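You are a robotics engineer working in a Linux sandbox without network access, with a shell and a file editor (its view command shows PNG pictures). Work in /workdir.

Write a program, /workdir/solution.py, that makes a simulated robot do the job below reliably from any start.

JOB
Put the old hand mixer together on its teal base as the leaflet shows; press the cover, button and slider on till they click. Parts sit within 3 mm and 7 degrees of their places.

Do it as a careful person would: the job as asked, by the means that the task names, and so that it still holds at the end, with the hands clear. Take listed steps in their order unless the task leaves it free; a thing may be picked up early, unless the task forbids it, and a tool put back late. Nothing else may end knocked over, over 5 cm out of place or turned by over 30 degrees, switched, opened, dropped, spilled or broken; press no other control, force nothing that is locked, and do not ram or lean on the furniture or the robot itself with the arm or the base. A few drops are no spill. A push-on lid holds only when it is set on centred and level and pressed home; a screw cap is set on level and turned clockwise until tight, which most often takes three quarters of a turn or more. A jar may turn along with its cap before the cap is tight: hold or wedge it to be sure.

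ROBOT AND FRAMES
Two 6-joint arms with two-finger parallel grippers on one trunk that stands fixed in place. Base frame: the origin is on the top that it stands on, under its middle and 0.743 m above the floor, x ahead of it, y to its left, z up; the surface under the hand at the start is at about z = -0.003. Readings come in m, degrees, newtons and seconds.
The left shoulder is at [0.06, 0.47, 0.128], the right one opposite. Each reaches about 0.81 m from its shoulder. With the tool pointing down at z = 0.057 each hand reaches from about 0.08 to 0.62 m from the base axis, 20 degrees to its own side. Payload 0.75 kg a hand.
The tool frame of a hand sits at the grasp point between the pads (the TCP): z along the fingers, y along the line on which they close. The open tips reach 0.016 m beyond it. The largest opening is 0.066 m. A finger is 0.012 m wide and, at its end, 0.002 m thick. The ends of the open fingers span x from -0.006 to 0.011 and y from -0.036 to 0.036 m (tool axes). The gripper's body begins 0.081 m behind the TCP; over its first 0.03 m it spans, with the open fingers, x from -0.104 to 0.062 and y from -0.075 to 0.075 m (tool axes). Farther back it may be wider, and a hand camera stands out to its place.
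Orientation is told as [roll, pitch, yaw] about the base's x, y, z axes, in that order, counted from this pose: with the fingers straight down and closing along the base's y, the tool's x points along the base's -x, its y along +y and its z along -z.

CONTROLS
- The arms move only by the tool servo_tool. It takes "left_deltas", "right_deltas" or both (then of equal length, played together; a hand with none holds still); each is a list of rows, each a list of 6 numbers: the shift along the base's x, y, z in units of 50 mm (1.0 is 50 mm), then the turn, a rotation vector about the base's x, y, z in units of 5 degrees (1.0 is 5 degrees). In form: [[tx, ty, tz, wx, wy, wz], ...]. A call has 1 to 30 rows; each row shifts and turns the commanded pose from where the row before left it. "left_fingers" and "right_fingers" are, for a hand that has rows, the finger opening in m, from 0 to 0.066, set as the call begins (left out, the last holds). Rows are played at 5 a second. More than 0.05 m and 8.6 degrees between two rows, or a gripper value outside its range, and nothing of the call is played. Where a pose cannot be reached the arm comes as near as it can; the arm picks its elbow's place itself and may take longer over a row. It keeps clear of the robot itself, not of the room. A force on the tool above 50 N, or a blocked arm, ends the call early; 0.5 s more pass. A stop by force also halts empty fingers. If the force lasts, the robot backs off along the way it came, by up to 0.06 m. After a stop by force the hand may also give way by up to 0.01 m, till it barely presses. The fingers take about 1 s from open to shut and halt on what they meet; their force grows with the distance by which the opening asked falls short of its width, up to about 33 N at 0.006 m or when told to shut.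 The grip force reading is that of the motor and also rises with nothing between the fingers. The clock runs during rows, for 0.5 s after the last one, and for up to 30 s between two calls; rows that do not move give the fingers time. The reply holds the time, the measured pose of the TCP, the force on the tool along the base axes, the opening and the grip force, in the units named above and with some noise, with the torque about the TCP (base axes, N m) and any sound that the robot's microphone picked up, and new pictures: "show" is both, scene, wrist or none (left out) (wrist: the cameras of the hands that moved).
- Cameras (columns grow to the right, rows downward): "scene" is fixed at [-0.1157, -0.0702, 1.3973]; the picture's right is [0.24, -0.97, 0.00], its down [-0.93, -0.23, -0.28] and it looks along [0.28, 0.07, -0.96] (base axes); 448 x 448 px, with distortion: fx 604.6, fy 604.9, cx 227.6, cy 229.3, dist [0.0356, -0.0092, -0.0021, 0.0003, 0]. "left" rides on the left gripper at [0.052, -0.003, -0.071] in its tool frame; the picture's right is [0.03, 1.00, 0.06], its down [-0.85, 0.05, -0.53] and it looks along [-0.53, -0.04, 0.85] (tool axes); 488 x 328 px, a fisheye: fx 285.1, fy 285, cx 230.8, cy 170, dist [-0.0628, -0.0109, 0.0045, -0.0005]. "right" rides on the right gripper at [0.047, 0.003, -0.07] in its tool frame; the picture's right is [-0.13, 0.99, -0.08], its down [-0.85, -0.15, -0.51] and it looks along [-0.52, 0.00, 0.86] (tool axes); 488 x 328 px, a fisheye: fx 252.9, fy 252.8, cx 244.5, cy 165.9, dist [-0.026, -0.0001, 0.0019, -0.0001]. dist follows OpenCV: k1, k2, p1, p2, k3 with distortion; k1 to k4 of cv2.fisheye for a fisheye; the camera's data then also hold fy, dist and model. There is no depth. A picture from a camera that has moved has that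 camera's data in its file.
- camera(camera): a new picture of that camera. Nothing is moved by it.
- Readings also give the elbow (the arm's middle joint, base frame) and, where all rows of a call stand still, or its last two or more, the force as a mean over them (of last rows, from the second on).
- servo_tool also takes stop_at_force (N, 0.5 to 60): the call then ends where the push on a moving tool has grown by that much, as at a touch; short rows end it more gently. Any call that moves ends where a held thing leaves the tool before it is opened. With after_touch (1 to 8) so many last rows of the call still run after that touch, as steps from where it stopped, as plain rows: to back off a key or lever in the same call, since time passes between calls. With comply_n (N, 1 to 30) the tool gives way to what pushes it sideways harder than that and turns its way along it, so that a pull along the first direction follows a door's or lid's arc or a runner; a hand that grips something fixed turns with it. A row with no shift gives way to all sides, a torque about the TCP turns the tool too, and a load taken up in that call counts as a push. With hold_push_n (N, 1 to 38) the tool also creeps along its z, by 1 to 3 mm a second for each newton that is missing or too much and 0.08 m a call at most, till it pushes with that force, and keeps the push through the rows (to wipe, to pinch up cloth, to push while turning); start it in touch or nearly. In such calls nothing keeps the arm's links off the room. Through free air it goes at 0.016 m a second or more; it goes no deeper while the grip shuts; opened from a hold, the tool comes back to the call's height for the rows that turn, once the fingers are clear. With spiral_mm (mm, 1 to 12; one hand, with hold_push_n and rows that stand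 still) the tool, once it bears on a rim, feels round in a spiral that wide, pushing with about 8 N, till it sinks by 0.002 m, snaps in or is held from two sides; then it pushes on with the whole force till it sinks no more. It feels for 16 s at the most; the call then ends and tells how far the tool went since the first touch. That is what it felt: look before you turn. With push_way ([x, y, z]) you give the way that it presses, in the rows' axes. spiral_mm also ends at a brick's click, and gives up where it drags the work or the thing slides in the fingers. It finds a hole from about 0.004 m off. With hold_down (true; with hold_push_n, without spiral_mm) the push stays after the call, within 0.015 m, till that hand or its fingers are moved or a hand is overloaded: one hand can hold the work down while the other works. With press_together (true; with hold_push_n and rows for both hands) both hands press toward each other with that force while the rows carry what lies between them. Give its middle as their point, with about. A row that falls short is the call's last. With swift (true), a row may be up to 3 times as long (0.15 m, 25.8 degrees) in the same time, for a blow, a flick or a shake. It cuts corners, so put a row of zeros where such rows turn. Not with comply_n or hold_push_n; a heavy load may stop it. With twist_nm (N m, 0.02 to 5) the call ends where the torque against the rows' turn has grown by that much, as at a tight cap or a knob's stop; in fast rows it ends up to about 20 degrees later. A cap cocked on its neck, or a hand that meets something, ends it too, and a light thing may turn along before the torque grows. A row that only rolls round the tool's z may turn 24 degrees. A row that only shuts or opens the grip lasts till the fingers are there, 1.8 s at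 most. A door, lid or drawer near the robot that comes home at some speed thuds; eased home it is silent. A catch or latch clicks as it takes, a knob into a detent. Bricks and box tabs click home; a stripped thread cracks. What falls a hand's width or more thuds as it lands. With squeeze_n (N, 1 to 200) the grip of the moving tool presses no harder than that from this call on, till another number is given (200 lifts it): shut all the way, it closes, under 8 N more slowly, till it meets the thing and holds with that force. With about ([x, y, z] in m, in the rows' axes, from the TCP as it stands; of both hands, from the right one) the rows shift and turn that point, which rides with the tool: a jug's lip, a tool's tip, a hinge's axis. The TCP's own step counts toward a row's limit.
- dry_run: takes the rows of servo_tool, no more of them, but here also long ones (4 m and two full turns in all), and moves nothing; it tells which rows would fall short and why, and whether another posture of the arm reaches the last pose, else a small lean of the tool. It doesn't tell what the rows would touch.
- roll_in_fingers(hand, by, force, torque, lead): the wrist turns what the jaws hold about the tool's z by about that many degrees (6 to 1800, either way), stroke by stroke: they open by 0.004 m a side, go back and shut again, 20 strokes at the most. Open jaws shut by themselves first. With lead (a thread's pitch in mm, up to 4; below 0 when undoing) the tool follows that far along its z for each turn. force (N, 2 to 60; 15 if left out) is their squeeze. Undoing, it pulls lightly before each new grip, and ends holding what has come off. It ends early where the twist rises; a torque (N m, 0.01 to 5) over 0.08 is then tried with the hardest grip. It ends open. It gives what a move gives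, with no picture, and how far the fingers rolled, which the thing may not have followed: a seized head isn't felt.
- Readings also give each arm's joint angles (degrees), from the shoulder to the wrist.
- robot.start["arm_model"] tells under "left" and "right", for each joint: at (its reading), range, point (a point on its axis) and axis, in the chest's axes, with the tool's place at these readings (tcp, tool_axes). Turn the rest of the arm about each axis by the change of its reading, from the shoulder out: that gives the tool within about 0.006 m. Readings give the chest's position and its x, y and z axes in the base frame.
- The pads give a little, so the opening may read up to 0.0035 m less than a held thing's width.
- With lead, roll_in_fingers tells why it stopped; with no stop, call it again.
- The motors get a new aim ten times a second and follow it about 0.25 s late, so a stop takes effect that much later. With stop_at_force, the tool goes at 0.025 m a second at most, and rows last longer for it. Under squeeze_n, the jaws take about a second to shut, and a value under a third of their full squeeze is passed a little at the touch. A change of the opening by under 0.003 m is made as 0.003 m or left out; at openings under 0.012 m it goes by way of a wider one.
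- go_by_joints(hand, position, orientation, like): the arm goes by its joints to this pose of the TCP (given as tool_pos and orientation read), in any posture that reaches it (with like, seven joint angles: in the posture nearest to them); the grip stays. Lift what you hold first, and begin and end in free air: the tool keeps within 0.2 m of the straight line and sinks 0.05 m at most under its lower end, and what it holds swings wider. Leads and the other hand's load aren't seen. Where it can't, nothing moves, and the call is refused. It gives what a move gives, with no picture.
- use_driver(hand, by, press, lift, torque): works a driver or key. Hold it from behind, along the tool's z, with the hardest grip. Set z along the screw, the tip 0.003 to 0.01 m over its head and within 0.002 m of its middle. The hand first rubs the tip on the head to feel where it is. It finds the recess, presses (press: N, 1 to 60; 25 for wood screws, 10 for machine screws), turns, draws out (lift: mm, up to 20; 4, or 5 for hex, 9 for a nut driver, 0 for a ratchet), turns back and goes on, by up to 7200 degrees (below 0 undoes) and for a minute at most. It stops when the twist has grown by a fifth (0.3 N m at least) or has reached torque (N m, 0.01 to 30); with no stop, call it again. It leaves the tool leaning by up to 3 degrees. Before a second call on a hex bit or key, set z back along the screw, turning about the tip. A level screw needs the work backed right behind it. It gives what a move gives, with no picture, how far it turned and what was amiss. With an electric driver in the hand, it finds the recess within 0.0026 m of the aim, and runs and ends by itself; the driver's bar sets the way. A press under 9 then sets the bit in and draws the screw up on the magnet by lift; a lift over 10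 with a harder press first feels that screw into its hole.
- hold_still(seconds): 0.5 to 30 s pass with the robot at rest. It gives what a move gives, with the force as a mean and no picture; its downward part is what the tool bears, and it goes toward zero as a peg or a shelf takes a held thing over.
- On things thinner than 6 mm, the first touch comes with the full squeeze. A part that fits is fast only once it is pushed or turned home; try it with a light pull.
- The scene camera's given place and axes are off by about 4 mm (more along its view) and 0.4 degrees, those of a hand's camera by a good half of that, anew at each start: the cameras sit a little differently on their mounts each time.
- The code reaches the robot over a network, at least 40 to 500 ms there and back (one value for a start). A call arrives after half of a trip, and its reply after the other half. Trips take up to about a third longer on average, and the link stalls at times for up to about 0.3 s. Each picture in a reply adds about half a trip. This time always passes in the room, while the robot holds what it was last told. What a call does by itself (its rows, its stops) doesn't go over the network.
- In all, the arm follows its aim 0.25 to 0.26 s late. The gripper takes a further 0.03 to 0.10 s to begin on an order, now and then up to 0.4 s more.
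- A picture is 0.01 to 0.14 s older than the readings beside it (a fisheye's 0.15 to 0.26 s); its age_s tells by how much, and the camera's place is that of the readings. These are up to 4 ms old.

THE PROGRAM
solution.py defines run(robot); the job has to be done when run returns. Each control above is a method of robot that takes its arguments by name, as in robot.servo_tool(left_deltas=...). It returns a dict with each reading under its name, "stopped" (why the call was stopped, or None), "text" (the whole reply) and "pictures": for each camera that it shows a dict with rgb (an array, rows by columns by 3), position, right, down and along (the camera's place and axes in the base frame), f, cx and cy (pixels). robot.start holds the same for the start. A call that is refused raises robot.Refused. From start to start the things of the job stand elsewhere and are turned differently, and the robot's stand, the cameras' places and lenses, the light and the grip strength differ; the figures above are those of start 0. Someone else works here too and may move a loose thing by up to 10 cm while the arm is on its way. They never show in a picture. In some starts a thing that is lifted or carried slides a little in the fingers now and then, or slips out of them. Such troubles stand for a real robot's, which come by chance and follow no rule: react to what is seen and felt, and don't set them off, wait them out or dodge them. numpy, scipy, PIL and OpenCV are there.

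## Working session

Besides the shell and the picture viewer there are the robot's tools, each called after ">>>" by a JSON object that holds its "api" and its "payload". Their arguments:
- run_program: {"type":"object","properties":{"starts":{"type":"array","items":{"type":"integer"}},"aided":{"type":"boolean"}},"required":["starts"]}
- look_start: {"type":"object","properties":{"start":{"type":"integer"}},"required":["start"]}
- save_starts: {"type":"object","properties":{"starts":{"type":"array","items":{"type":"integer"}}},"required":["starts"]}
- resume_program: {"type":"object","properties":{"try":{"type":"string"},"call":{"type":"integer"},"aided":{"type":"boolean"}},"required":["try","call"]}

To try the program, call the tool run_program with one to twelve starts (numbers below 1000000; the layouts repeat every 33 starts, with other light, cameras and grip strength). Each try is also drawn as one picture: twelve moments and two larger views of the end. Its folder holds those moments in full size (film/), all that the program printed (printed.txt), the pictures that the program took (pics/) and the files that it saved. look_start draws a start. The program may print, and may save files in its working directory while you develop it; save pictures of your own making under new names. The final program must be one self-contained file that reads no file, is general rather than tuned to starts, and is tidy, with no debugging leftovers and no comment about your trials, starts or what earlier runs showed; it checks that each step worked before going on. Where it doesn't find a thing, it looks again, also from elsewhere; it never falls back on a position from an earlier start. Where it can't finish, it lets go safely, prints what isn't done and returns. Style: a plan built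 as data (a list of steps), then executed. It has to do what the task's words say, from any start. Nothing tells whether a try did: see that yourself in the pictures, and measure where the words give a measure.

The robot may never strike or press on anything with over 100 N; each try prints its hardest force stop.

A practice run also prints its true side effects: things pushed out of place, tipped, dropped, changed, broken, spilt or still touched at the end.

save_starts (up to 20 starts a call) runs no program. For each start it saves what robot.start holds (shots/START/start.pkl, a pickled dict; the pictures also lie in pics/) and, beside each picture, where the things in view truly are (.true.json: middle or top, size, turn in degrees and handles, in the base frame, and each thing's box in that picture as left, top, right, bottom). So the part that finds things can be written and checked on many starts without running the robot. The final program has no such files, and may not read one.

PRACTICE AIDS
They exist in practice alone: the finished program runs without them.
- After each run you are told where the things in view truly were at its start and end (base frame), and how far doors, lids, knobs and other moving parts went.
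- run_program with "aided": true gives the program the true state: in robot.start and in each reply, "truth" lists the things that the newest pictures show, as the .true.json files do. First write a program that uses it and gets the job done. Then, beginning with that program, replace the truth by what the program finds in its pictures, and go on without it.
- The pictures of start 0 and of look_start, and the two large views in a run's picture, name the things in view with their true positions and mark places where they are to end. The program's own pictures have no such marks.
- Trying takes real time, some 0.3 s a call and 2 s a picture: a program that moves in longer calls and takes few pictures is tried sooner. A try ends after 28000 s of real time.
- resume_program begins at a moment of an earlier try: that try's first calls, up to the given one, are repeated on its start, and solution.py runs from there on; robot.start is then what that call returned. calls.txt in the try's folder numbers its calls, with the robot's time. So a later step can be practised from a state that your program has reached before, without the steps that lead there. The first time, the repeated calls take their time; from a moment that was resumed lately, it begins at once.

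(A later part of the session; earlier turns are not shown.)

```bash
cd /workdir && cat src/k_sight.py
```

```text
from j_choice import *

# ---------------------------------------------------------------- finding and following the things in pictures

OWN, NOT_OWN, BESIDE, BACKDROP = range(LABELS, LABELS + 4)
SHIFTED, SLID, ANYWHERE = doubt((4, 4, 2), (4, 4, 8)), doubt((5, 0.4, 5), (2, 10, 2)), doubt(40, 30)
QUARTERS = (0, 90, 180, 270)
# A fit of a shape to a picture: its pose before the camera, the readings that it gives (rows @ change = misses, for the
# pose and the scale), the change that it stands for, and how many points of its outline show, and what share of them fit.
Fit = namedtuple("Fit", "frame rows misses step count support", defaults=(None,) * 4 + (0, 0.0))


class Study:
    """The search for one thing in one picture. Frames are given in the camera's frame."""

    def __init__(self, sight, thing):
        world = sight.world
        self.sight, self.thing, self.shape, self.lens = sight, thing, thing.shape, sight.arm.lens
        self.eye = inv(sight.arm.camera.pose())
        self.load = [part for part in world.parts if part.carrier is thing]
        self.others = [] if thing.kind == "fingers" else world.bodies(self.eye, [thing, *self.load])
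        own = sight.chances[self.shape.own].sum(0)
        sight.chances[OWN:BACKDROP] = own, 1 - own, 1 - sight.chances[np.union1d(self.shape.own, ROBOT)].sum(0)

    def staged(self, frame):
        return [(self.shape, self.thing.sized(frame)), *((part.shape, part.sized(frame @ part.value)) for part in self.load)]

    def rows(self):
        """How its pose before the camera, and its scale, change with each number of the belief."""
        rows = adjoint(inv(self.thing.pose())) @ (self.thing.sway() - self.sight.arm.camera.sway())
        return np.r_[rows, np.eye(1, rows.shape[1], self.thing.scale.slots[0])]

    def edges(self, rays, aside, sides, reach):
        """How many pixels aside of each ray the one label gives way to the other, and how clearly."""
        taps = np.arange(-reach - 1, reach + 2, 1.25)
        pixels = self.lens.pixels(rays)[:, None]
        before, after = self.sight.read(sides.T[..., None], pixels + taps[:, None] * (self.lens.pixels(rays + aside)[:, None] - pixels))
        near, far = (before - after)[:, 1:-2], (before - after)[:, 2:-1]
        places = taps[1:-2] + 1.25 * np.clip(near / np.maximum(near - far, 1e-6), 0, 1)
        clear = (near > 0) * (far <= 0) * np.maximum(before[:, :-3], before[:, 1:-2]) * np.maximum(after[:, 2:-1], after[:, 3:])
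        best = np.arange(len(rays)), (clear * np.exp(-(places / reach) ** 2)).argmax(1)
        return places[best], clear[best]

    def fit(self, expected, frame, spread, reaches):
        """Draws the outline onto the labels' borders; spread: how sure the expected pose and the scale are."""
        stiffness, focal, drawn, grown = inv(spread), self.lens.focal[0], None, 0.0
        for reach in reaches:
            if drawn is None or (abs(step_between(drawn, frame)) > doubt(1.5, 2.5)).any():
                drawn, (points, tangents, labels, own) = frame, outline(self.staged(frame) + self.others, self.lens)
                spots = apply(self.thing.sized(frame), points)
                rim = ((own == np.isin(labels, self.shape.own)).all(1) & ~own.all(1))[:, None]
                sides = np.where(rim, np.where(own, OWN, np.where(labels == ROBOT, NOT_OWN, BESIDE)), labels)
                shows = (length(spots) > 0.07) & ((labels == ROBOT).any(1) | (self.sight.read(ROBOT, self.lens.pixels(spots)) < 0.3))
                points, tangents, sides, outward = points[shows], tangents[shows], sides[shows], (own @ [1, -1])[shows]
                if len(points) < 8:
                    return Fit()
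            local = points * (self.thing.size() + grown)
            spots = apply(frame, local)
            aside, pixel = unit(np.cross(spots, tangents @ frame[:3, :3].T)), length(spots) / focal
            misses, clear = self.edges(unit(spots), aside / focal, sides, reach)
            pull = aside @ frame[:3, :3] / pixel[:, None]
            slopes = np.c_[pull, np.radians(np.cross(local, pull)), (local * pull).sum(1)]
            slopes[:, 5] *= self.thing.turns is not ROUND
            step, change = np.r_[step_between(np.eye(4), inv(expected) @ frame), grown], np.zeros(7)
            for width in (reach, 0.6 * reach, 0.5 * reach):
                weights = clear / (1 + ((misses - slopes @ change) / width) ** 2) ** 2 / (0.6 + (0.3 * MM / pixel) ** 2) * (3 / reach)
                change = np.linalg.solve(slopes.T * weights @ slopes + stiffness, slopes.T * weights @ misses - stiffness @ step)
            frame, grown = frame @ nudged(np.eye(4), change[:6]), grown + change[6]
        shared = slopes[:, :6] * doubt(0.05 + 0.15 * pixel.mean() / MM, 0.15) * self.sight.roughness
        table = np.c_[shared, 0.25 * outward, slopes, misses + slopes @ step] * np.sqrt(weights)[:, None]
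        table = np.linalg.qr(np.r_[table, np.eye(7, 15)], "r")[7:14, 7:]
        support = np.mean(np.minimum(clear / 0.3, 1) * np.exp(-((misses - slopes @ change) / 2) ** 2))
        return Fit(frame, table[:, :7], table[:, 7], step + change, len(points), support)

    def slide(self, frames, cells, reach):
        """Shifts poses, which share their middle's ray, by up to `reach` cells to where they cover the most of their
        own labels; the thing's radius spans `cells`. Gives the new poses and the share of the labels that each explains."""
        middles = apply(self.thing.sized(frames), self.shape.middle)
        distance, facing, wide = length(middles[0]), swing(UP, middles[0]), 2 * cells + 1
        cell = np.tan(np.arcsin(min(self.shape.radius / distance, 0.8))) / cells
        grid = np.moveaxis(np.indices([wide + 2 * reach] * 2) - cells - reach, 0, -1) * cell @ facing.T[:2]
        rays = unit(grid + facing[:, 2])
        pixels = self.lens.pixels(rays)
        depth, _, label, _ = cast(self.others, rays.reshape(-1, 3))
        free = self.lens.shows(rays) & ((depth > distance - self.shape.radius) & ~np.isin(label, self.shape.own)).reshape(len(rays), -1)
        own, backdrop = self.sight.read(np.array([OWN, BACKDROP])[:, None, None], pixels) * free
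        labels = np.r_[self.shape.own, HOLE]
        gains = self.sight.read(labels[:, None, None], pixels) * free + own / 2 - 1.5 * backdrop
        inner = rays[reach:reach + wide, reach:reach + wide].reshape(-1, 3)
        masks = np.array([cast(self.staged(frame), inner)[2] == labels[:, None] for frame in frames]).reshape(len(frames), -1)
        windows = np.lib.stride_tricks.sliding_window_view(gains, (len(labels), wide, wide))
        scores = masks @ windows.reshape(-1, masks.shape[1]).T / (1.5 * own.sum() + 2)
        shifts = grid[cells:-cells, cells:-cells].reshape(-1, 3)
        best = (scores - 0.002 * length(shifts) / cell).argmax(1)
        return pose(shifts[best] * length(middles)[:, None]) @ frames, scores.max(1)

    def track(self, spread):
        """Fits it close to where it is expected."""
        frame = expected = self.eye @ self.thing.pose()
        across = (np.eye(3) - np.outer(*[unit(frame[:3, 3])] * 2)) @ frame[:3, :3]
        turn = np.sqrt(spread.diagonal()[3:5 if self.thing.turns is ROUND else 6].max())
        off = 2.5 * np.sqrt((across @ spread[:3, :3] @ across.T).trace())
        reach = max(off, 2 * np.radians(turn) * self.shape.radius) * self.lens.focal[0] / length(frame[:3, 3])
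        if reach > 5 and self.shape.radius < 0.05:
            frame = self.slide(frame[None], 10, min(int(10 * off / self.shape.radius) + 1, 14))[0][0]
        return self.fit(expected, frame, spread, (24, 16, 10, 6, 4, 3)[np.searchsorted([-20, -14, -8, -5], -reach):])

    def recognise(self, ray, ground):
        """Tries each way in which it may lie on the ground where the ray points. Gives the best fit and its score."""
        thing, camera = self.thing, inv(self.eye)
        frames = np.concatenate([rz([0] if thing.turns is ROUND and abs(rest[2]) == 1 else range(0, 360, 20))
                                 @ pose(axes=swing(np.array(rest, float), UP)) for rest in thing.rests])
        way = camera[:3, :3] @ ray
        heights = ground - apply(thing.sized(frames), self.shape.points - self.shape.middle)[..., 2].min(1)
        frames[:, :3, 3] = (camera[:3, 3] + np.outer(np.maximum((heights - camera[2, 3]) / way[2], 0.05), way)
                            - apply(thing.sized(frames), self.shape.middle))
        shifted, scores = self.slide(self.eye @ frames, 9, 5)
        tried, best = [], (Fit(), -np.inf)
        for number in np.argsort(-scores):
            if len(tried) == 5 or scores[number] < max(0.15, scores.max() - 0.25):
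                break
            if all(thing.turn_between(frames[number], other) > 45 for other in tried):
                tried.append(frames[number])
                doubts = np.pad(adjoint(pose(axes=frames[number, :3, :3].T)) * doubt((60, 60, 10), (6, 6, 30)), (0, 1))
                doubts[6, 6] = 1e-4
                reaches = (16, 12, 8, 6, 4, 3, 3)[0 if self.shape.radius > 0.05 else 3:]
                fit = self.fit(self.eye @ frames[number], shifted[number], doubts @ doubts.T, reaches)
                best = max(best, (fit, self.score(fit)), key=lambda each: each[1])
        return best

    def score(self, fit):
        return self.slide(fit.frame[None], 20, 0)[1][0] + fit.support / 2 if fit.count else -np.inf


class Sight:
    """A picture of a hand's camera, and what it adds to the belief."""

    def __init__(self, world, arm, chances, roughness=1.0):
        """roughness: by how much less than usual the picture is to be trusted."""
        self.world, self.arm, self.roughness = world, arm, roughness
        self.chances = np.pad(chances, ((0, 4), (0, 0), (0, 0)))
        self.chances[BACKDROP] = chances[[ROOM, PINE, CARD]].sum(0)
        self.fits = {}
        arm.refresh_play()

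    def read(self, labels, pixels):
        right, down = np.moveaxis(pixels / 2 - 0.25, -1, 0)
        return map_coordinates(self.chances, np.broadcast_arrays(labels, down, right), order=1, mode="nearest")

    def follow(self, thing):
        """Finds a thing about where it should be. Tells whether it is there, or None if it can't be seen."""
        belief = self.world.belief
        if not self.arm.lens.shows(apply(inv(self.arm.camera.pose()) @ thing.sized(), thing.shape.cloud(thing.shape.radius / 3))).any():
            return None
        study = Study(self, thing)
        rows = study.rows()
        spread = rows @ belief.spread @ rows.T
        fit = study.track(spread)
        if not fit.count:
            return None
        strange = belief.surprise(fit.rows @ rows, fit.misses) > 5.5
        if strange or fit.support < 0.65:
            if thing.kind == "fingers":
                return None
            motion = (SLID, TIP) if isinstance(thing.carrier, Arm) else (SHIFTED, pose(thing.value[:3, 3]))
            doubts = np.pad(adjoint(inv(thing.value) @ motion[1]) * motion[0], (0, 1))
            wide = study.track(spread + doubts @ doubts.T)
            if wide.support > max(0.6, fit.support + (0 if strange else 0.12)) and wide.count > 15:
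                fit = wide
                thing.unsettle(*motion)
                thing.grounded = False
            elif strange or fit.support < 0.45:
                return False if fit.count > 20 and fit.support < 0.3 else None
        belief.correct(fit.rows @ rows, fit.misses)
        self.fits[thing] = fit
        return True

    def blobs(self, thing):
        """The rays to the patches that bear a thing's labels, the largest first, with the ground where they point."""
        mask = (self.chances[thing.shape.own].sum(0) > 0.5).astype(np.uint8)
        patches = cv2.connectedComponents(cv2.dilate(mask, np.ones((3, 3)), iterations=1 + int(thing.shape.radius / 0.02)))[1] * mask
        areas, camera, lens = np.bincount(patches.ravel())[1:], self.arm.camera.pose(), self.arm.lens
        for number in np.argsort(-areas)[:3]:
            ray = unit(lens.rays(np.argwhere(patches == number + 1)[::1 + areas[number] // 100, ::-1] * 2 + 0.5).mean(0))
            way = camera[:3, :3] @ ray
            distance = (camera[2, 3] - self.world.board.value[2, 3] - thing.shape.radius / 3) / max(-way[2], 0.01)
            spot = camera[:3, 3] + distance * way
            if 0 < spot[0] < 0.62 and abs(spot[1]) < 0.6 and areas[number] * (2 * distance / lens.focal[0]) ** 2 > 0.1 * thing.shape.radius ** 2:
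                yield ray, self.world.ground_under(spot)

    def discover(self, thing):
        """Seeks a thing all over the picture, and takes what it finds if that is better than what was known."""
        world, study, followed = self.world, Study(self, thing), self.fits.get(thing)
        twins = [part for part in world.parts if part.kind == thing.kind and part is not thing and part.found]
        least = study.score(followed) + 0.04 if followed else 0.95 if thing.fitted or thing.found and not thing.misses else 0.75
        thing.clearest = max(thing.clearest, followed.count if followed else 0)
        for ray, ground in self.blobs(thing):
            fit, score = study.recognise(ray, ground + (thing.value[2, 3] if thing is world.cover and thing.fitted else 0))
            if score < least or fit.support < 0.55 or fit.count < 12:
                continue
            frame = inv(study.eye) @ fit.frame
            middle = apply(thing.sized(frame), thing.shape.middle)
            alike = thing.turn_between(frame, thing.pose(), QUARTERS if CONTACTS in thing.shape.own else None) < 20
            if followed and alike and length(middle - thing.middle()) < 0.01 and fit.support < followed.support + 0.15:
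                return
            if all(length(middle - twin.middle()) > 0.02 for twin in twins):
                if thing.fitted and thing is world.cover and angle(frame[:3, 2], UP) < 15:
                    world.base.put(frame @ inv(thing.value), ANYWHERE)
                    world.base.grounded = False
                else:
                    thing.carrier, thing.fitted = None, False
                    thing.put(frame, ANYWHERE)
                world.belief.correct(fit.rows @ study.rows(), fit.misses - fit.rows @ fit.step)
                thing.found, thing.grounded, thing.clearest, thing.votes = True, False, fit.count, np.zeros(4)
                self.fits[thing] = fit
                return

    def count_contacts(self, switch):
        """Gathers on which of its four like sides the switch shows its contacts, and turns it accordingly."""
        frames = inv(self.arm.camera.pose()) @ switch.sized() @ rz(QUARTERS)
        spots = apply(frames, np.array(list(itertools.product((-5, 0, 5), (-9.5,), (26, 31)))) * MM)
        facing = np.maximum((unit(spots) * frames[:, None, :3, 1]).sum(2) - 0.2, 0) * self.arm.lens.shows(spots)
        contacts, bare = self.read(np.array([CONTACTS, BLOCK])[:, None, None], self.arm.lens.pixels(spots))
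        switch.votes += (facing * (contacts - bare / 2) * np.minimum(0.2 / length(spots), 1.3) ** 3).mean(1)
        best = switch.votes.argmax()
        if best:
            switch.put(switch.pose() @ rz(QUARTERS[best]), doubt(1.5, 3))
            switch.votes, switch.grounded = np.roll(switch.votes, -best), False

    def take_in(self, doubted=None):
        """Brings the belief up to date with this picture; gives the things that it shows."""
        world = self.world
        if self.arm.opening > OPEN - 0.4 * MM and self.roughness > 1:
            self.follow(world.fingers[self.arm])
        for part in world.parts:
            there = self.follow(part) if part.found and not (part.fitted and world.base.misses) else None
            part.misses += there is False
            unsure = not there or part is doubted or self.fits[part].count > 1.5 * part.clearest
            if unsure and not part.carrier or part.fitted and (there is False or part is world.cover and world.base.misses):
                self.discover(part)
            if part in self.fits:
                part.misses = 0
                if part is world.cover and part.fitted:
                    world.base.found, world.base.misses = True, 0
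                    self.fits.setdefault(world.base, Fit())
                if CONTACTS in part.shape.own and not part.carrier:
                    self.count_contacts(part)
                if world.board.found and not part.carrier and not part.grounded:
                    world.ground(part)
            elif part.misses > 1 and not part.carrier:
                part.found = False
        return self.fits


def locate(thing, label, views, dice):
    """Shifts and turns the board or the leaflet over the table until its face covers what bears its label.
    views: lenses with their eyes, and for each label how much speaks for it at every other pixel."""
    face, half = FACES[label]
    flat = dice.uniform(-1, 1, (900, 2)) * np.add(half, 50)
    inset = (half - abs(flat)).min(1)
    points, signs = apply(face, np.pad(flat, ((0, 0), (0, 1))))[inset < 50] * MM, np.sign(inset[inset < 50])
    for spread in (0.2, 0.1, 0.05) if thing.found else (1, 0.6, 0.3, 0.15, 0.07):
        x, y, turn = np.r_[np.zeros((1, 3)), dice.normal(0, (0.04, 0.06, 7), (70, 3))].T * spread
        frames, scores = shift(x, y) @ thing.value @ rz(turn), 0
        for lens, eye, evidence in views:
            spots = apply(eye @ thing.sized(frames), points)
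            right, down = np.moveaxis(np.clip(lens.pixels(spots), 0, lens.size - 1).astype(int) // 2, -1, 0)
            scores += (evidence[label][down, right] * lens.shows(spots)) @ signs
        thing.value = frames[scores.argmax()]
    thing.found = True
```

```bash
cd /workdir && cat src/l_skills.py src/m_plan.py
```

```text
from k_sight import *
from z_weights import *

# ---------------------------------------------------------------- looking round

SURVEY = [(0.27, 0.33, -5, 0), (0.25, 0.33, -30, 0), (0.22, 0.12, -28, -20), (0.27, 0.1, -5, 0), (0.33, 0.1, 12, 10), (0.33, 0.33, 12, 0)]
SEARCH = np.array(list(itertools.product((0.13, 0.29, 0.45), np.linspace(-0.45, 0.45, 6), (0.02,))))


class Watcher:
    """Takes the cameras to where they see what needs to be known."""

    def __init__(self, robot):
        self.robot, self.world = robot, World(robot.start)
        self.driver, self.labeller = Driver(robot, self.world), Labeller(WEIGHTS)
        self.arms, self.dice = list(self.world.arms.values()), np.random.default_rng(0)

    def picture(self, arm):
        return self.robot.camera(camera=arm.hand)["pictures"][arm.hand]["rgb"]

    def look(self, arm, doubted=None):
        """Takes in a new picture and gives the things that it shows; how the doubted one lies is worked out afresh."""
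        return Sight(self.world, arm, self.labeller(self.picture(arm))).take_in(doubted)

    def park(self, arm):
        joints = arm.solve(shift(0.27, 0.38 * arm.side, 0.21) @ DOWN)
        if abs(joints - arm.joints).max() > 3:
            self.driver.travel(arm, joints, None if self.world.held_by(arm) else OPEN)

    def go_and_see(self, targets, watched, distances, rise, avoid):
        """Takes the nearest free hand to where its camera sees the targets and gives that arm, or None."""
        for arm in sorted(self.arms, key=lambda arm: -arm.side * targets[:, 1].mean()):
            if not self.world.held_by(arm):
                if not self.world.held_by(self.world.mate(arm)):
                    self.park(self.world.mate(arm))
                for _ in range(3):
                    joints = viewpoint(self.world, arm, targets, watched, distances, rise, avoid, self.dice)
                    if joints is None:
                        break
                    avoid.append(apply(arm.pose(joints), arm.camera.value[:3, 3]) - targets.mean(0))
                    with contextlib.suppress(NoWay):
                        self.driver.travel(arm, joints, OPEN)
                        return arm
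        return None

    def survey(self, _step):
        """Looks over the table with both hands, which also tells how the arms truly stand."""
        world, views = self.world, []
        for arm in self.arms:
            self.park(world.mate(arm))
            for x, y, pitch, yaw in SURVEY:
                self.driver.travel(arm, arm.solve(shift(x, y * arm.side, 0.205) @ rz(yaw * arm.side) @ ry(-pitch) @ DOWN), OPEN)
                views.append((arm, self.driver.reply, self.picture(arm)))
                Sight(world, arm, self.labeller(views[-1][2]), 4).take_in()

        def once_more():
            for arm, reply, rgb in views:
                world.read(reply)
                yield Sight(world, arm, self.labeller(rgb), 1.5)

        backdrops = [(sight.arm.lens, inv(sight.arm.camera.pose()), {label: 2 * sight.chances[label] - sight.chances[BACKDROP]
                                                                    for label in (PINE, CARD)}) for sight in once_more()]
        locate(world.board, PINE, backdrops, self.dice)
        rise = np.median([0, *(world.hovering(part)[1] for part in world.parts if part.found)])
        world.board.put(shift(z=rise) @ world.board.value, doubt((0, 0, 2.5), 0))
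        world.leaflet.value[2, 3] = world.table()
        for thing, label in ((world.board, PINE), (world.leaflet, CARD)):
            locate(thing, label, backdrops, self.dice)
        for sight in once_more():
            sight.take_in()
        self.search(world.parts, SEARCH[np.lexsort(SEARCH.T)])

    def search(self, things, spots):
        """Looks at one spot after the other until all of the things are found."""
        for spot in spots:
            if all(thing.found for thing in things):
                return
            arm = self.go_and_see(spot + circle(40, 0, corners=6) * MM, 0.05, (0.18, 0.28), 65, [self.dice.normal(size=3)])
            if arm:
                self.look(arm)

    def inspect(self, thing):
        """Looks at a thing from close by until it is clear where and how it lies."""
        sides = []
        for count in range(7):
            spots = np.r_[[thing.middle() * (1, 1, 0) + (0, 0, 0.02)] * 2, SEARCH]
            self.search([thing], spots[np.argsort(length(spots - spots[0]))])
            if not thing.found:
                break
            before, radius = thing.pose(), thing.shape.radius
            points = thing.shape.cloud(radius / 1.5) * 0.7 + thing.shape.middle * 0.3
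            if not thing.faced():
                sides += [before[:3, 0], before[:3, 1], -before[:3, 0]]
            arm = self.go_and_see(apply(thing.sized(), points), 1.5 * radius, (0.12 + radius, 0.2 + radius), 50, sides)
            if arm and thing in self.look(arm, thing) and thing.turn_between(before, thing.pose()) < 20 and (thing.faced() or count > 3):
                return
            thing.found &= bool(thing.carrier) or count != 3
        raise Trouble(f"the {thing.kind} can't be made out")


# ---------------------------------------------------------------- taking and carrying things

class Handler(Watcher):
    """Picks things up, passes them from hand to hand and puts them down."""

    def __init__(self, robot):
        super().__init__(robot)
        self.grasps = {}

    def stand_off(self, thing, tool):
        """The tool's pose drawn back until the fingertips are clear of the thing."""
        points = apply(inv(tool @ TIP) @ thing.sized(), thing.shape.cloud(2.5 * MM))
        return tool @ shift(z=np.clip(points[length(points[:, :2]) < 0.02, 2].min(initial=0) - 0.012, -0.075, -0.04))

    def take(self, thing, leg):
        """Closes a hand on a thing that lies about or that the other hand holds."""
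        world, driver, arm, grasp = self.world, self.driver, leg.arm, leg.grasp
        tool = thing.tool_for(thing.pose(), grasp.frames[0], leg.start)
        driver.travel(arm, arm.solve(self.stand_off(thing, tool)), spread_for(grasp.width, 0.03))
        for back, slack in ((0.016, doubt(15, 20)), (0.0015, doubt(6, 15))):
            seen = thing in self.look(arm, thing if back > 0.01 else None)
            before, tool = tool, thing.tool_for(thing.pose(), grasp.frames[0], leg.start)
            if thing.misses or not (seen or thing.carrier or back < 0.01) or (abs(step_between(before, tool)) > slack).any():
                raise Trouble(f"the {thing.kind} is not where it was")
            space = Space(world, arm, spread_for(grasp.width), [thing], other=not thing.carrier)
            if space.gap(arm.solve(tool), 0.01) < -1.5 * MM:
                raise Trouble(f"something is in the way at the {thing.kind}")
            if arm.opening > spread_for(grasp.width) + 2 * MM:
                driver.grip(arm, spread_for(grasp.width))
            driver.glide(arm, tool @ shift(z=-back), rest=1)
        if driver.settle(arm, tool, within=0.8 * MM) > 3 * MM:
            raise Trouble(f"the fingers don't get round the {thing.kind}")
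        driver.grip(arm, 0)
        if not -4 * MM < arm.opening - grasp.width < 2.5 * MM:
            raise Trouble(f"the fingers have no proper hold of the {thing.kind}")
        giver = thing.carrier
        thing.pass_to(arm)
        slip = step_between(TIP, inv(arm.pose()) @ tool @ TIP) * (1, 0, 1, 0, 1, 0)
        thing.put(arm.pose() @ nudged(TIP, slip) @ inv(grasp.frames[0] @ TIP), doubt((0.7, 0.25, 0.7), (0.8, 1.5, 0.8)))
        thing.grounded, thing.gripped = False, arm.opening
        if giver:
            self.let_go(giver, thing)
            self.park(giver)
        else:
            driver.glide(arm, shift(z=0.04) @ arm.pose(), 0.2, free=False, rest=1)
        self.check_hold(arm, thing)

    def check_hold(self, arm, thing):
        """Sees how a thing sits in the fingers after it has been moved."""
        if thing.carrier is not arm:
            raise Trouble(f"the {thing.kind} has slipped out of the fingers")
        thing.unsettle(doubt((1, 0.1, 1), (0.4, 1.2, 0.4)), TIP)
        return self.look(arm)

    def let_go(self, arm, thing):
        self.driver.grip(arm, spread_for(arm.opening, 7 * MM))
        if thing.carrier is arm:
            thing.pass_to(None)
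            thing.unsettle(doubt(1, 2))
        self.driver.glide(arm, self.stand_off(thing, arm.pose()), 0.2, free=False, rest=1)

    def put_down(self, arm, thing, frame, like):
        """Sets what the hand holds on the board in that pose, with the tool about as in `like`."""
        self.driver.travel(arm, arm.solve(shift(z=0.03) @ thing.tool_for(frame, inv(thing.value), like)))
        self.check_hold(arm, thing)
        tool = thing.tool_for(frame, inv(thing.value), like)
        self.driver.glide(arm, shift(z=4 * MM) @ tool)
        self.driver.glide(arm, shift(z=-0.5 * MM) @ tool, 0.08, free=False)
        self.let_go(arm, thing)
        self.look(arm)

    def set_aside(self, arm):
        thing = self.world.held_by(arm)
        tool = setting_down(self.world, arm, thing, self.dice)
        self.put_down(arm, thing, tool @ thing.value, tool)

    def fetch(self, thing, goals):
        """Gets a thing into a grasp in which it can be set at one of the goals; gives the last leg of its way."""
        world, ahead = self.world, []
        if thing.kind not in self.grasps:
            self.grasps[thing.kind] = grasps_of(world, thing)
        for _ in range(5):
            self.inspect(thing)
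            for count, limit in ((0, 7), (80, np.inf), (200, np.inf)):
                stops = ahead + resting_places(world, thing, count, self.dice)
                legs = Itinerary(world, thing, self.grasps[thing.kind], goals(), stops, self.dice).legs(limit)
                if legs:
                    break
            else:
                raise Trouble(f"there is no way to get hold of the {thing.kind}")
            self.park(world.mate(legs[0].arm))
            while True:
                leg = legs.pop(0)
                thing.tried.append(leg.start)
                self.take(thing, leg)
                thing.tried.pop()
                if not leg.hands_over:
                    break
                meeting = leg.end @ inv(leg.grasp.frames[0])
                for _ in range(2):
                    self.driver.travel(leg.arm, leg.arm.solve(thing.tool_for(meeting, inv(thing.value), leg.end)))
                    self.check_hold(leg.arm, thing)
            if not legs:
                return leg
            self.put_down(leg.arm, thing, leg.end @ inv(leg.grasp.frames[0]), leg.end)
            ahead = [each.end @ inv(each.grasp.frames[0]) for each in legs[:-1] if not each.hands_over]
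        raise Trouble(f"the {thing.kind} doesn't come to lie as it is needed")
from l_skills import *

# ---------------------------------------------------------------- putting the mixer together

# at: a part's seat in the base, or the point on the part that is pressed (mm); depth: how far above its seat it begins
# to engage; host: the parts over which it goes; proud: how far above its seat it rests until it is pressed.
Step = namedtuple("Step", "skill kind at depth host proud", defaults=(None, 0, None, 0))
PLAN = [
    Step("survey", "table"),
    Step("place", "base"),
    Step("fit", "capacitor", (-26, -21, 4), 14),
    Step("fit", "switch", (-26, 21, 4), 18),
    Step("fit", "gear", (-60, -17.5, 4), 14),
    Step("fit", "gear", (-60, 17.5, 4), 14),
    Step("fit", "motor", (22, 0, 4), 12),
    Step("fit", "bridge", (-60, 0, 35), 11, "gear"),
    Step("fit", "spring", (-60, 0, 43), 24, "bridge"),
    Step("fit", "plunger", (-60, 0, 57), 10, "bridge"),
    Step("fit", "cover", (0, 0, 26), 20, "plunger", 1.5),
    Step("press", "cover", (21, 0, 101.5)),
    Step("fit", "button", (-60, 0, 85), 10, "plunger", 1.5),
    Step("press", "button", (0, 0, 15.1)),
    Step("fit", "slider", (-26, 21, 82), 10, "switch", 1),
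    Step("press", "slider", (0, 0, 14)),
]
TRIES, LIGHT_PUSH, FIRM_PUSH = 6, 4, 46


class Assembler(Handler):
    """Carries out the steps of the plan."""

    def __init__(self, robot):
        super().__init__(robot)
        self.done = {}

    def place(self, _step):
        """Moves the base to where it stands firm and both hands reach it, unless it stands so already."""
        world, base = self.world, self.world.base
        self.inspect(base)
        places = work_places(world, self.dice)
        if places and awkwardness(world, base.pose()) > places[0][1] + 2:
            leg = self.fetch(base, lambda: work_places(world, self.dice))
            self.put_down(leg.arm, base, leg.end @ inv(leg.grasp.frames[0]), leg.end)
            self.inspect(base)
            if angle(base.pose()[:3, 2], UP) > 2:
                raise Trouble("the base doesn't stand level")

    def seat(self, step, height=0.0):
        """A part's seat; above it, the way in over the parts that it must go over, as these really stand."""
        base = self.world.base
        frame = pose(np.multiply(step.at, MM * base.size()) + height * UP)
        tops = [apply(part.sized(part.value), 2 * part.shape.middle * UP) for part in self.world.parts if part.kind == step.host]
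        if tops and height > 4 * MM:
            frame[:2, 3] += np.clip(np.mean(tops, 0)[:2] - frame[:2, 3], -4 * MM, 4 * MM)
        return base.pose() @ frame

    def sits(self, thing, step):
        seat = self.seat(step, step.proud * MM)
        off = apply(inv(seat), thing.pose()[:3, 3])
        return length(off[:2]) < 2.5 * MM and abs(off[2]) < 1.7 * MM and thing.turn_between(seat, thing.pose()) < np.clip(
            np.degrees(3.5 * MM / thing.shape.radius), 2, 9)

    def watch(self, arm, thing, step, sides):
        """Takes the free hand to where it sees a held part meet its seat, from another side than before."""
        wide = thing.shape.radius > 0.05
        foot = thing.shape.points[thing.shape.points[:, 2] < MM]
        foot = foot[np.argsort(-length(foot))[:len(foot) // 2 + 1]]
        targets = np.r_[apply(thing.sized(), foot + 2 * MM * UP), apply(self.seat(step, (step.depth - 2) * MM * thing.size()), foot * 0.6)]
        if thing is self.world.cover:
            targets[len(foot):, 2] -= step.depth * MM
        near = 0.115 + thing.shape.radius * 0.7 * wide
        return self.go_and_see(targets, 2 * length(foot).max(), (near, near + 0.11), 15 if step.host else 35, sides) or arm

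    def lower(self, arm, thing, step, like):
        """Lines a held part up over its seat and lowers it until it sits there."""
        driver, base = self.driver, self.world.base
        mouth, sides = step.depth * MM * base.size(), []

        def tool(height):
            return thing.tool_for(self.seat(step, height), inv(thing.value), like)

        def look(*arms):
            before = base.pose()
            seen = [part for each in dict.fromkeys(arms) for part in self.look(each)]
            if thing.carrier is not arm or not base.found or (abs(step_between(before, base.pose())) > doubt(8, 8)).any():
                raise Trouble(f"the {thing.kind} or the base has moved")
            return thing in seen

        for _ in range(3):
            driver.travel(arm, arm.solve(tool(mouth + 0.022)))
            if base not in self.check_hold(arm, thing) and base.misses:
                self.inspect(base)
            if length(step_between(arm.pose(), tool(mouth + 0.022))[:3]) < 8 * MM:
                break
        driver.glide(arm, tool(mouth + 5 * MM))
        look(self.watch(arm, thing, step, sides))
        for attempt in range(12):
            if attempt % 3 == 0:
                watcher = self.watch(arm, thing, step, sides)
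                look(watcher, arm)
            aside = pose(self.dice.normal(0, 0.07 * MM * attempt, 3) * (1, 1, 0))
            driver.settle(arm, aside @ tool(mouth + 2.5 * MM), thing.value[:3, 3])
            aim = aside @ tool(mouth - 4.5 * MM)
            driver.glide(arm, aim, 0.06, free=False)
            entered = (arm.pose() - aim)[2, 3] < 2.5 * MM
            if entered:
                aim = tool((step.proud - 1) * MM)
                driver.glide(arm, aim, 0.1, free=False)
                if (arm.pose() - aim)[2, 3] > 2 * MM:
                    driver.press(arm, LIGHT_PUSH)
            base.unsettle(doubt((0.8, 0.8, 0.05), (0.02, 0.02, 0.6)))
            thing.unsettle(doubt((0.4, 0.1, 0.5), (0.5, 1.2, 0.5)), TIP)
            look(watcher, arm)
            if self.sits(thing, step):
                return
            driver.glide(arm, shift(z=(tool(mouth + 2.5 * MM) - arm.pose())[2, 3]) @ arm.pose(), 0.1, free=False)
        raise Trouble(f"the {thing.kind} doesn't go into its seat")

    def fit(self, step):
        """Takes a part to its seat, and sees that it stays there."""
        world = self.world
        thing = min((part for part in world.parts if part.kind == step.kind and not part.fitted),
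                    key=lambda part: (not part.found, len(part.tried), length(part.middle() - world.base.middle())))
        if not world.base.found:
            self.inspect(world.base)
        if thing.found and length(thing.pose()[:3, 3] - self.seat(step)[:3, 3]) < 8 * MM:
            self.inspect(thing)
        if not (thing.found and self.sits(thing, step)):
            leg = self.fetch(thing, lambda: [(self.seat(step, step.proud * MM), 0)])
            self.lower(leg.arm, thing, step, leg.end)
            self.let_go(leg.arm, thing)
            world.base.unsettle(doubt((0.5, 0.5, 0.05), (0.02, 0.02, 0.4)))
            if thing not in [part for arm in self.arms for part in self.look(arm)]:
                self.inspect(thing)
            if not self.sits(thing, step):
                raise Trouble(f"the {thing.kind} doesn't sit right")
        thing.pass_to(world.base)
        thing.fitted = True
        world.seat(thing, np.multiply(step.at, MM * thing.size()) + step.proud * MM * UP)
        return thing

    def press(self, step):
        """Presses a part with the closed fingertips until it clicks."""
        world, driver = self.world, self.driver
        thing = next(part for part in world.parts if part.kind == step.kind)
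        if driver.clicks <= sum(done.skill == "press" for done in self.done):
            arm, tool = pressing(world, thing, apply(thing.sized(), np.multiply(step.at, MM)), self.dice)
            self.park(world.mate(arm))
            driver.travel(arm, arm.solve(shift(z=0.025) @ tool))
            self.look(arm)
            miss = apply(thing.sized(), np.multiply(step.at, MM)) - apply(tool, TIP[:3, 3])
            if length(miss) > 8 * MM or not world.base.found:
                self.inspect(world.base)
                raise Trouble("the mixer has moved")
            driver.grip(arm, 0)
            driver.settle(arm, pose(miss + 4 * MM * UP) @ tool, within=0.8 * MM)
            driver.glide(arm, pose(miss - 1.5 * MM * UP) @ tool, 0.06, free=False)
            clicked = driver.press(arm, FIRM_PUSH)
            driver.glide(arm, shift(z=0.03) @ arm.pose(), free=False)
            world.base.unsettle(doubt((2, 2, 0.05), (0.02, 0.02, 1.5)))
            thing.put(shift(z=-1.3 * MM * clicked) @ thing.pose(), doubt(0.3, 0.3), keep=1.0)
            self.inspect(thing)
            if not clicked:
                raise Trouble(f"the {thing.kind} doesn't click")
        return thing

    def free_hands(self):
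        """Puts down what the hands hold and takes them out of the way."""
        for arm in sorted(self.arms, key=lambda arm: bool(self.world.held_by(arm))):
            with contextlib.suppress(Trouble, self.robot.Refused):
                if not self.world.held_by(arm):
                    self.driver.grip(arm, spread_for(arm.opening, 7 * MM))
                self.driver.withdraw(arm)
                if self.world.held_by(arm):
                    self.set_aside(arm)
                self.park(arm)

    def pending(self, plan):
        """The steps that are still to do, among them those whose part has come off again."""
        self.done = {step: part for step, part in self.done.items() if part is None or part.fitted}
        return [step for step in plan if step not in self.done]

    def carry_out(self, plan):
        failures = dict.fromkeys(plan, 0)
        while (steps := self.pending(plan)) and failures[steps[0]] < TRIES:
            failures[steps[0]] += 1
            try:
                self.done[steps[0]] = getattr(self, steps[0].skill)(steps[0])
            except (Trouble, self.robot.Refused) as trouble:
                print(f"{steps[0].skill} {steps[0].kind}: {trouble}")
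                self.free_hands()
        self.free_hands()
        return steps


def run(robot):
    left = Assembler(robot).carry_out(PLAN)
    print("Not done: " + ", ".join(f"{step.skill} {step.kind}" for step in left) if left else "The mixer is together.")
```

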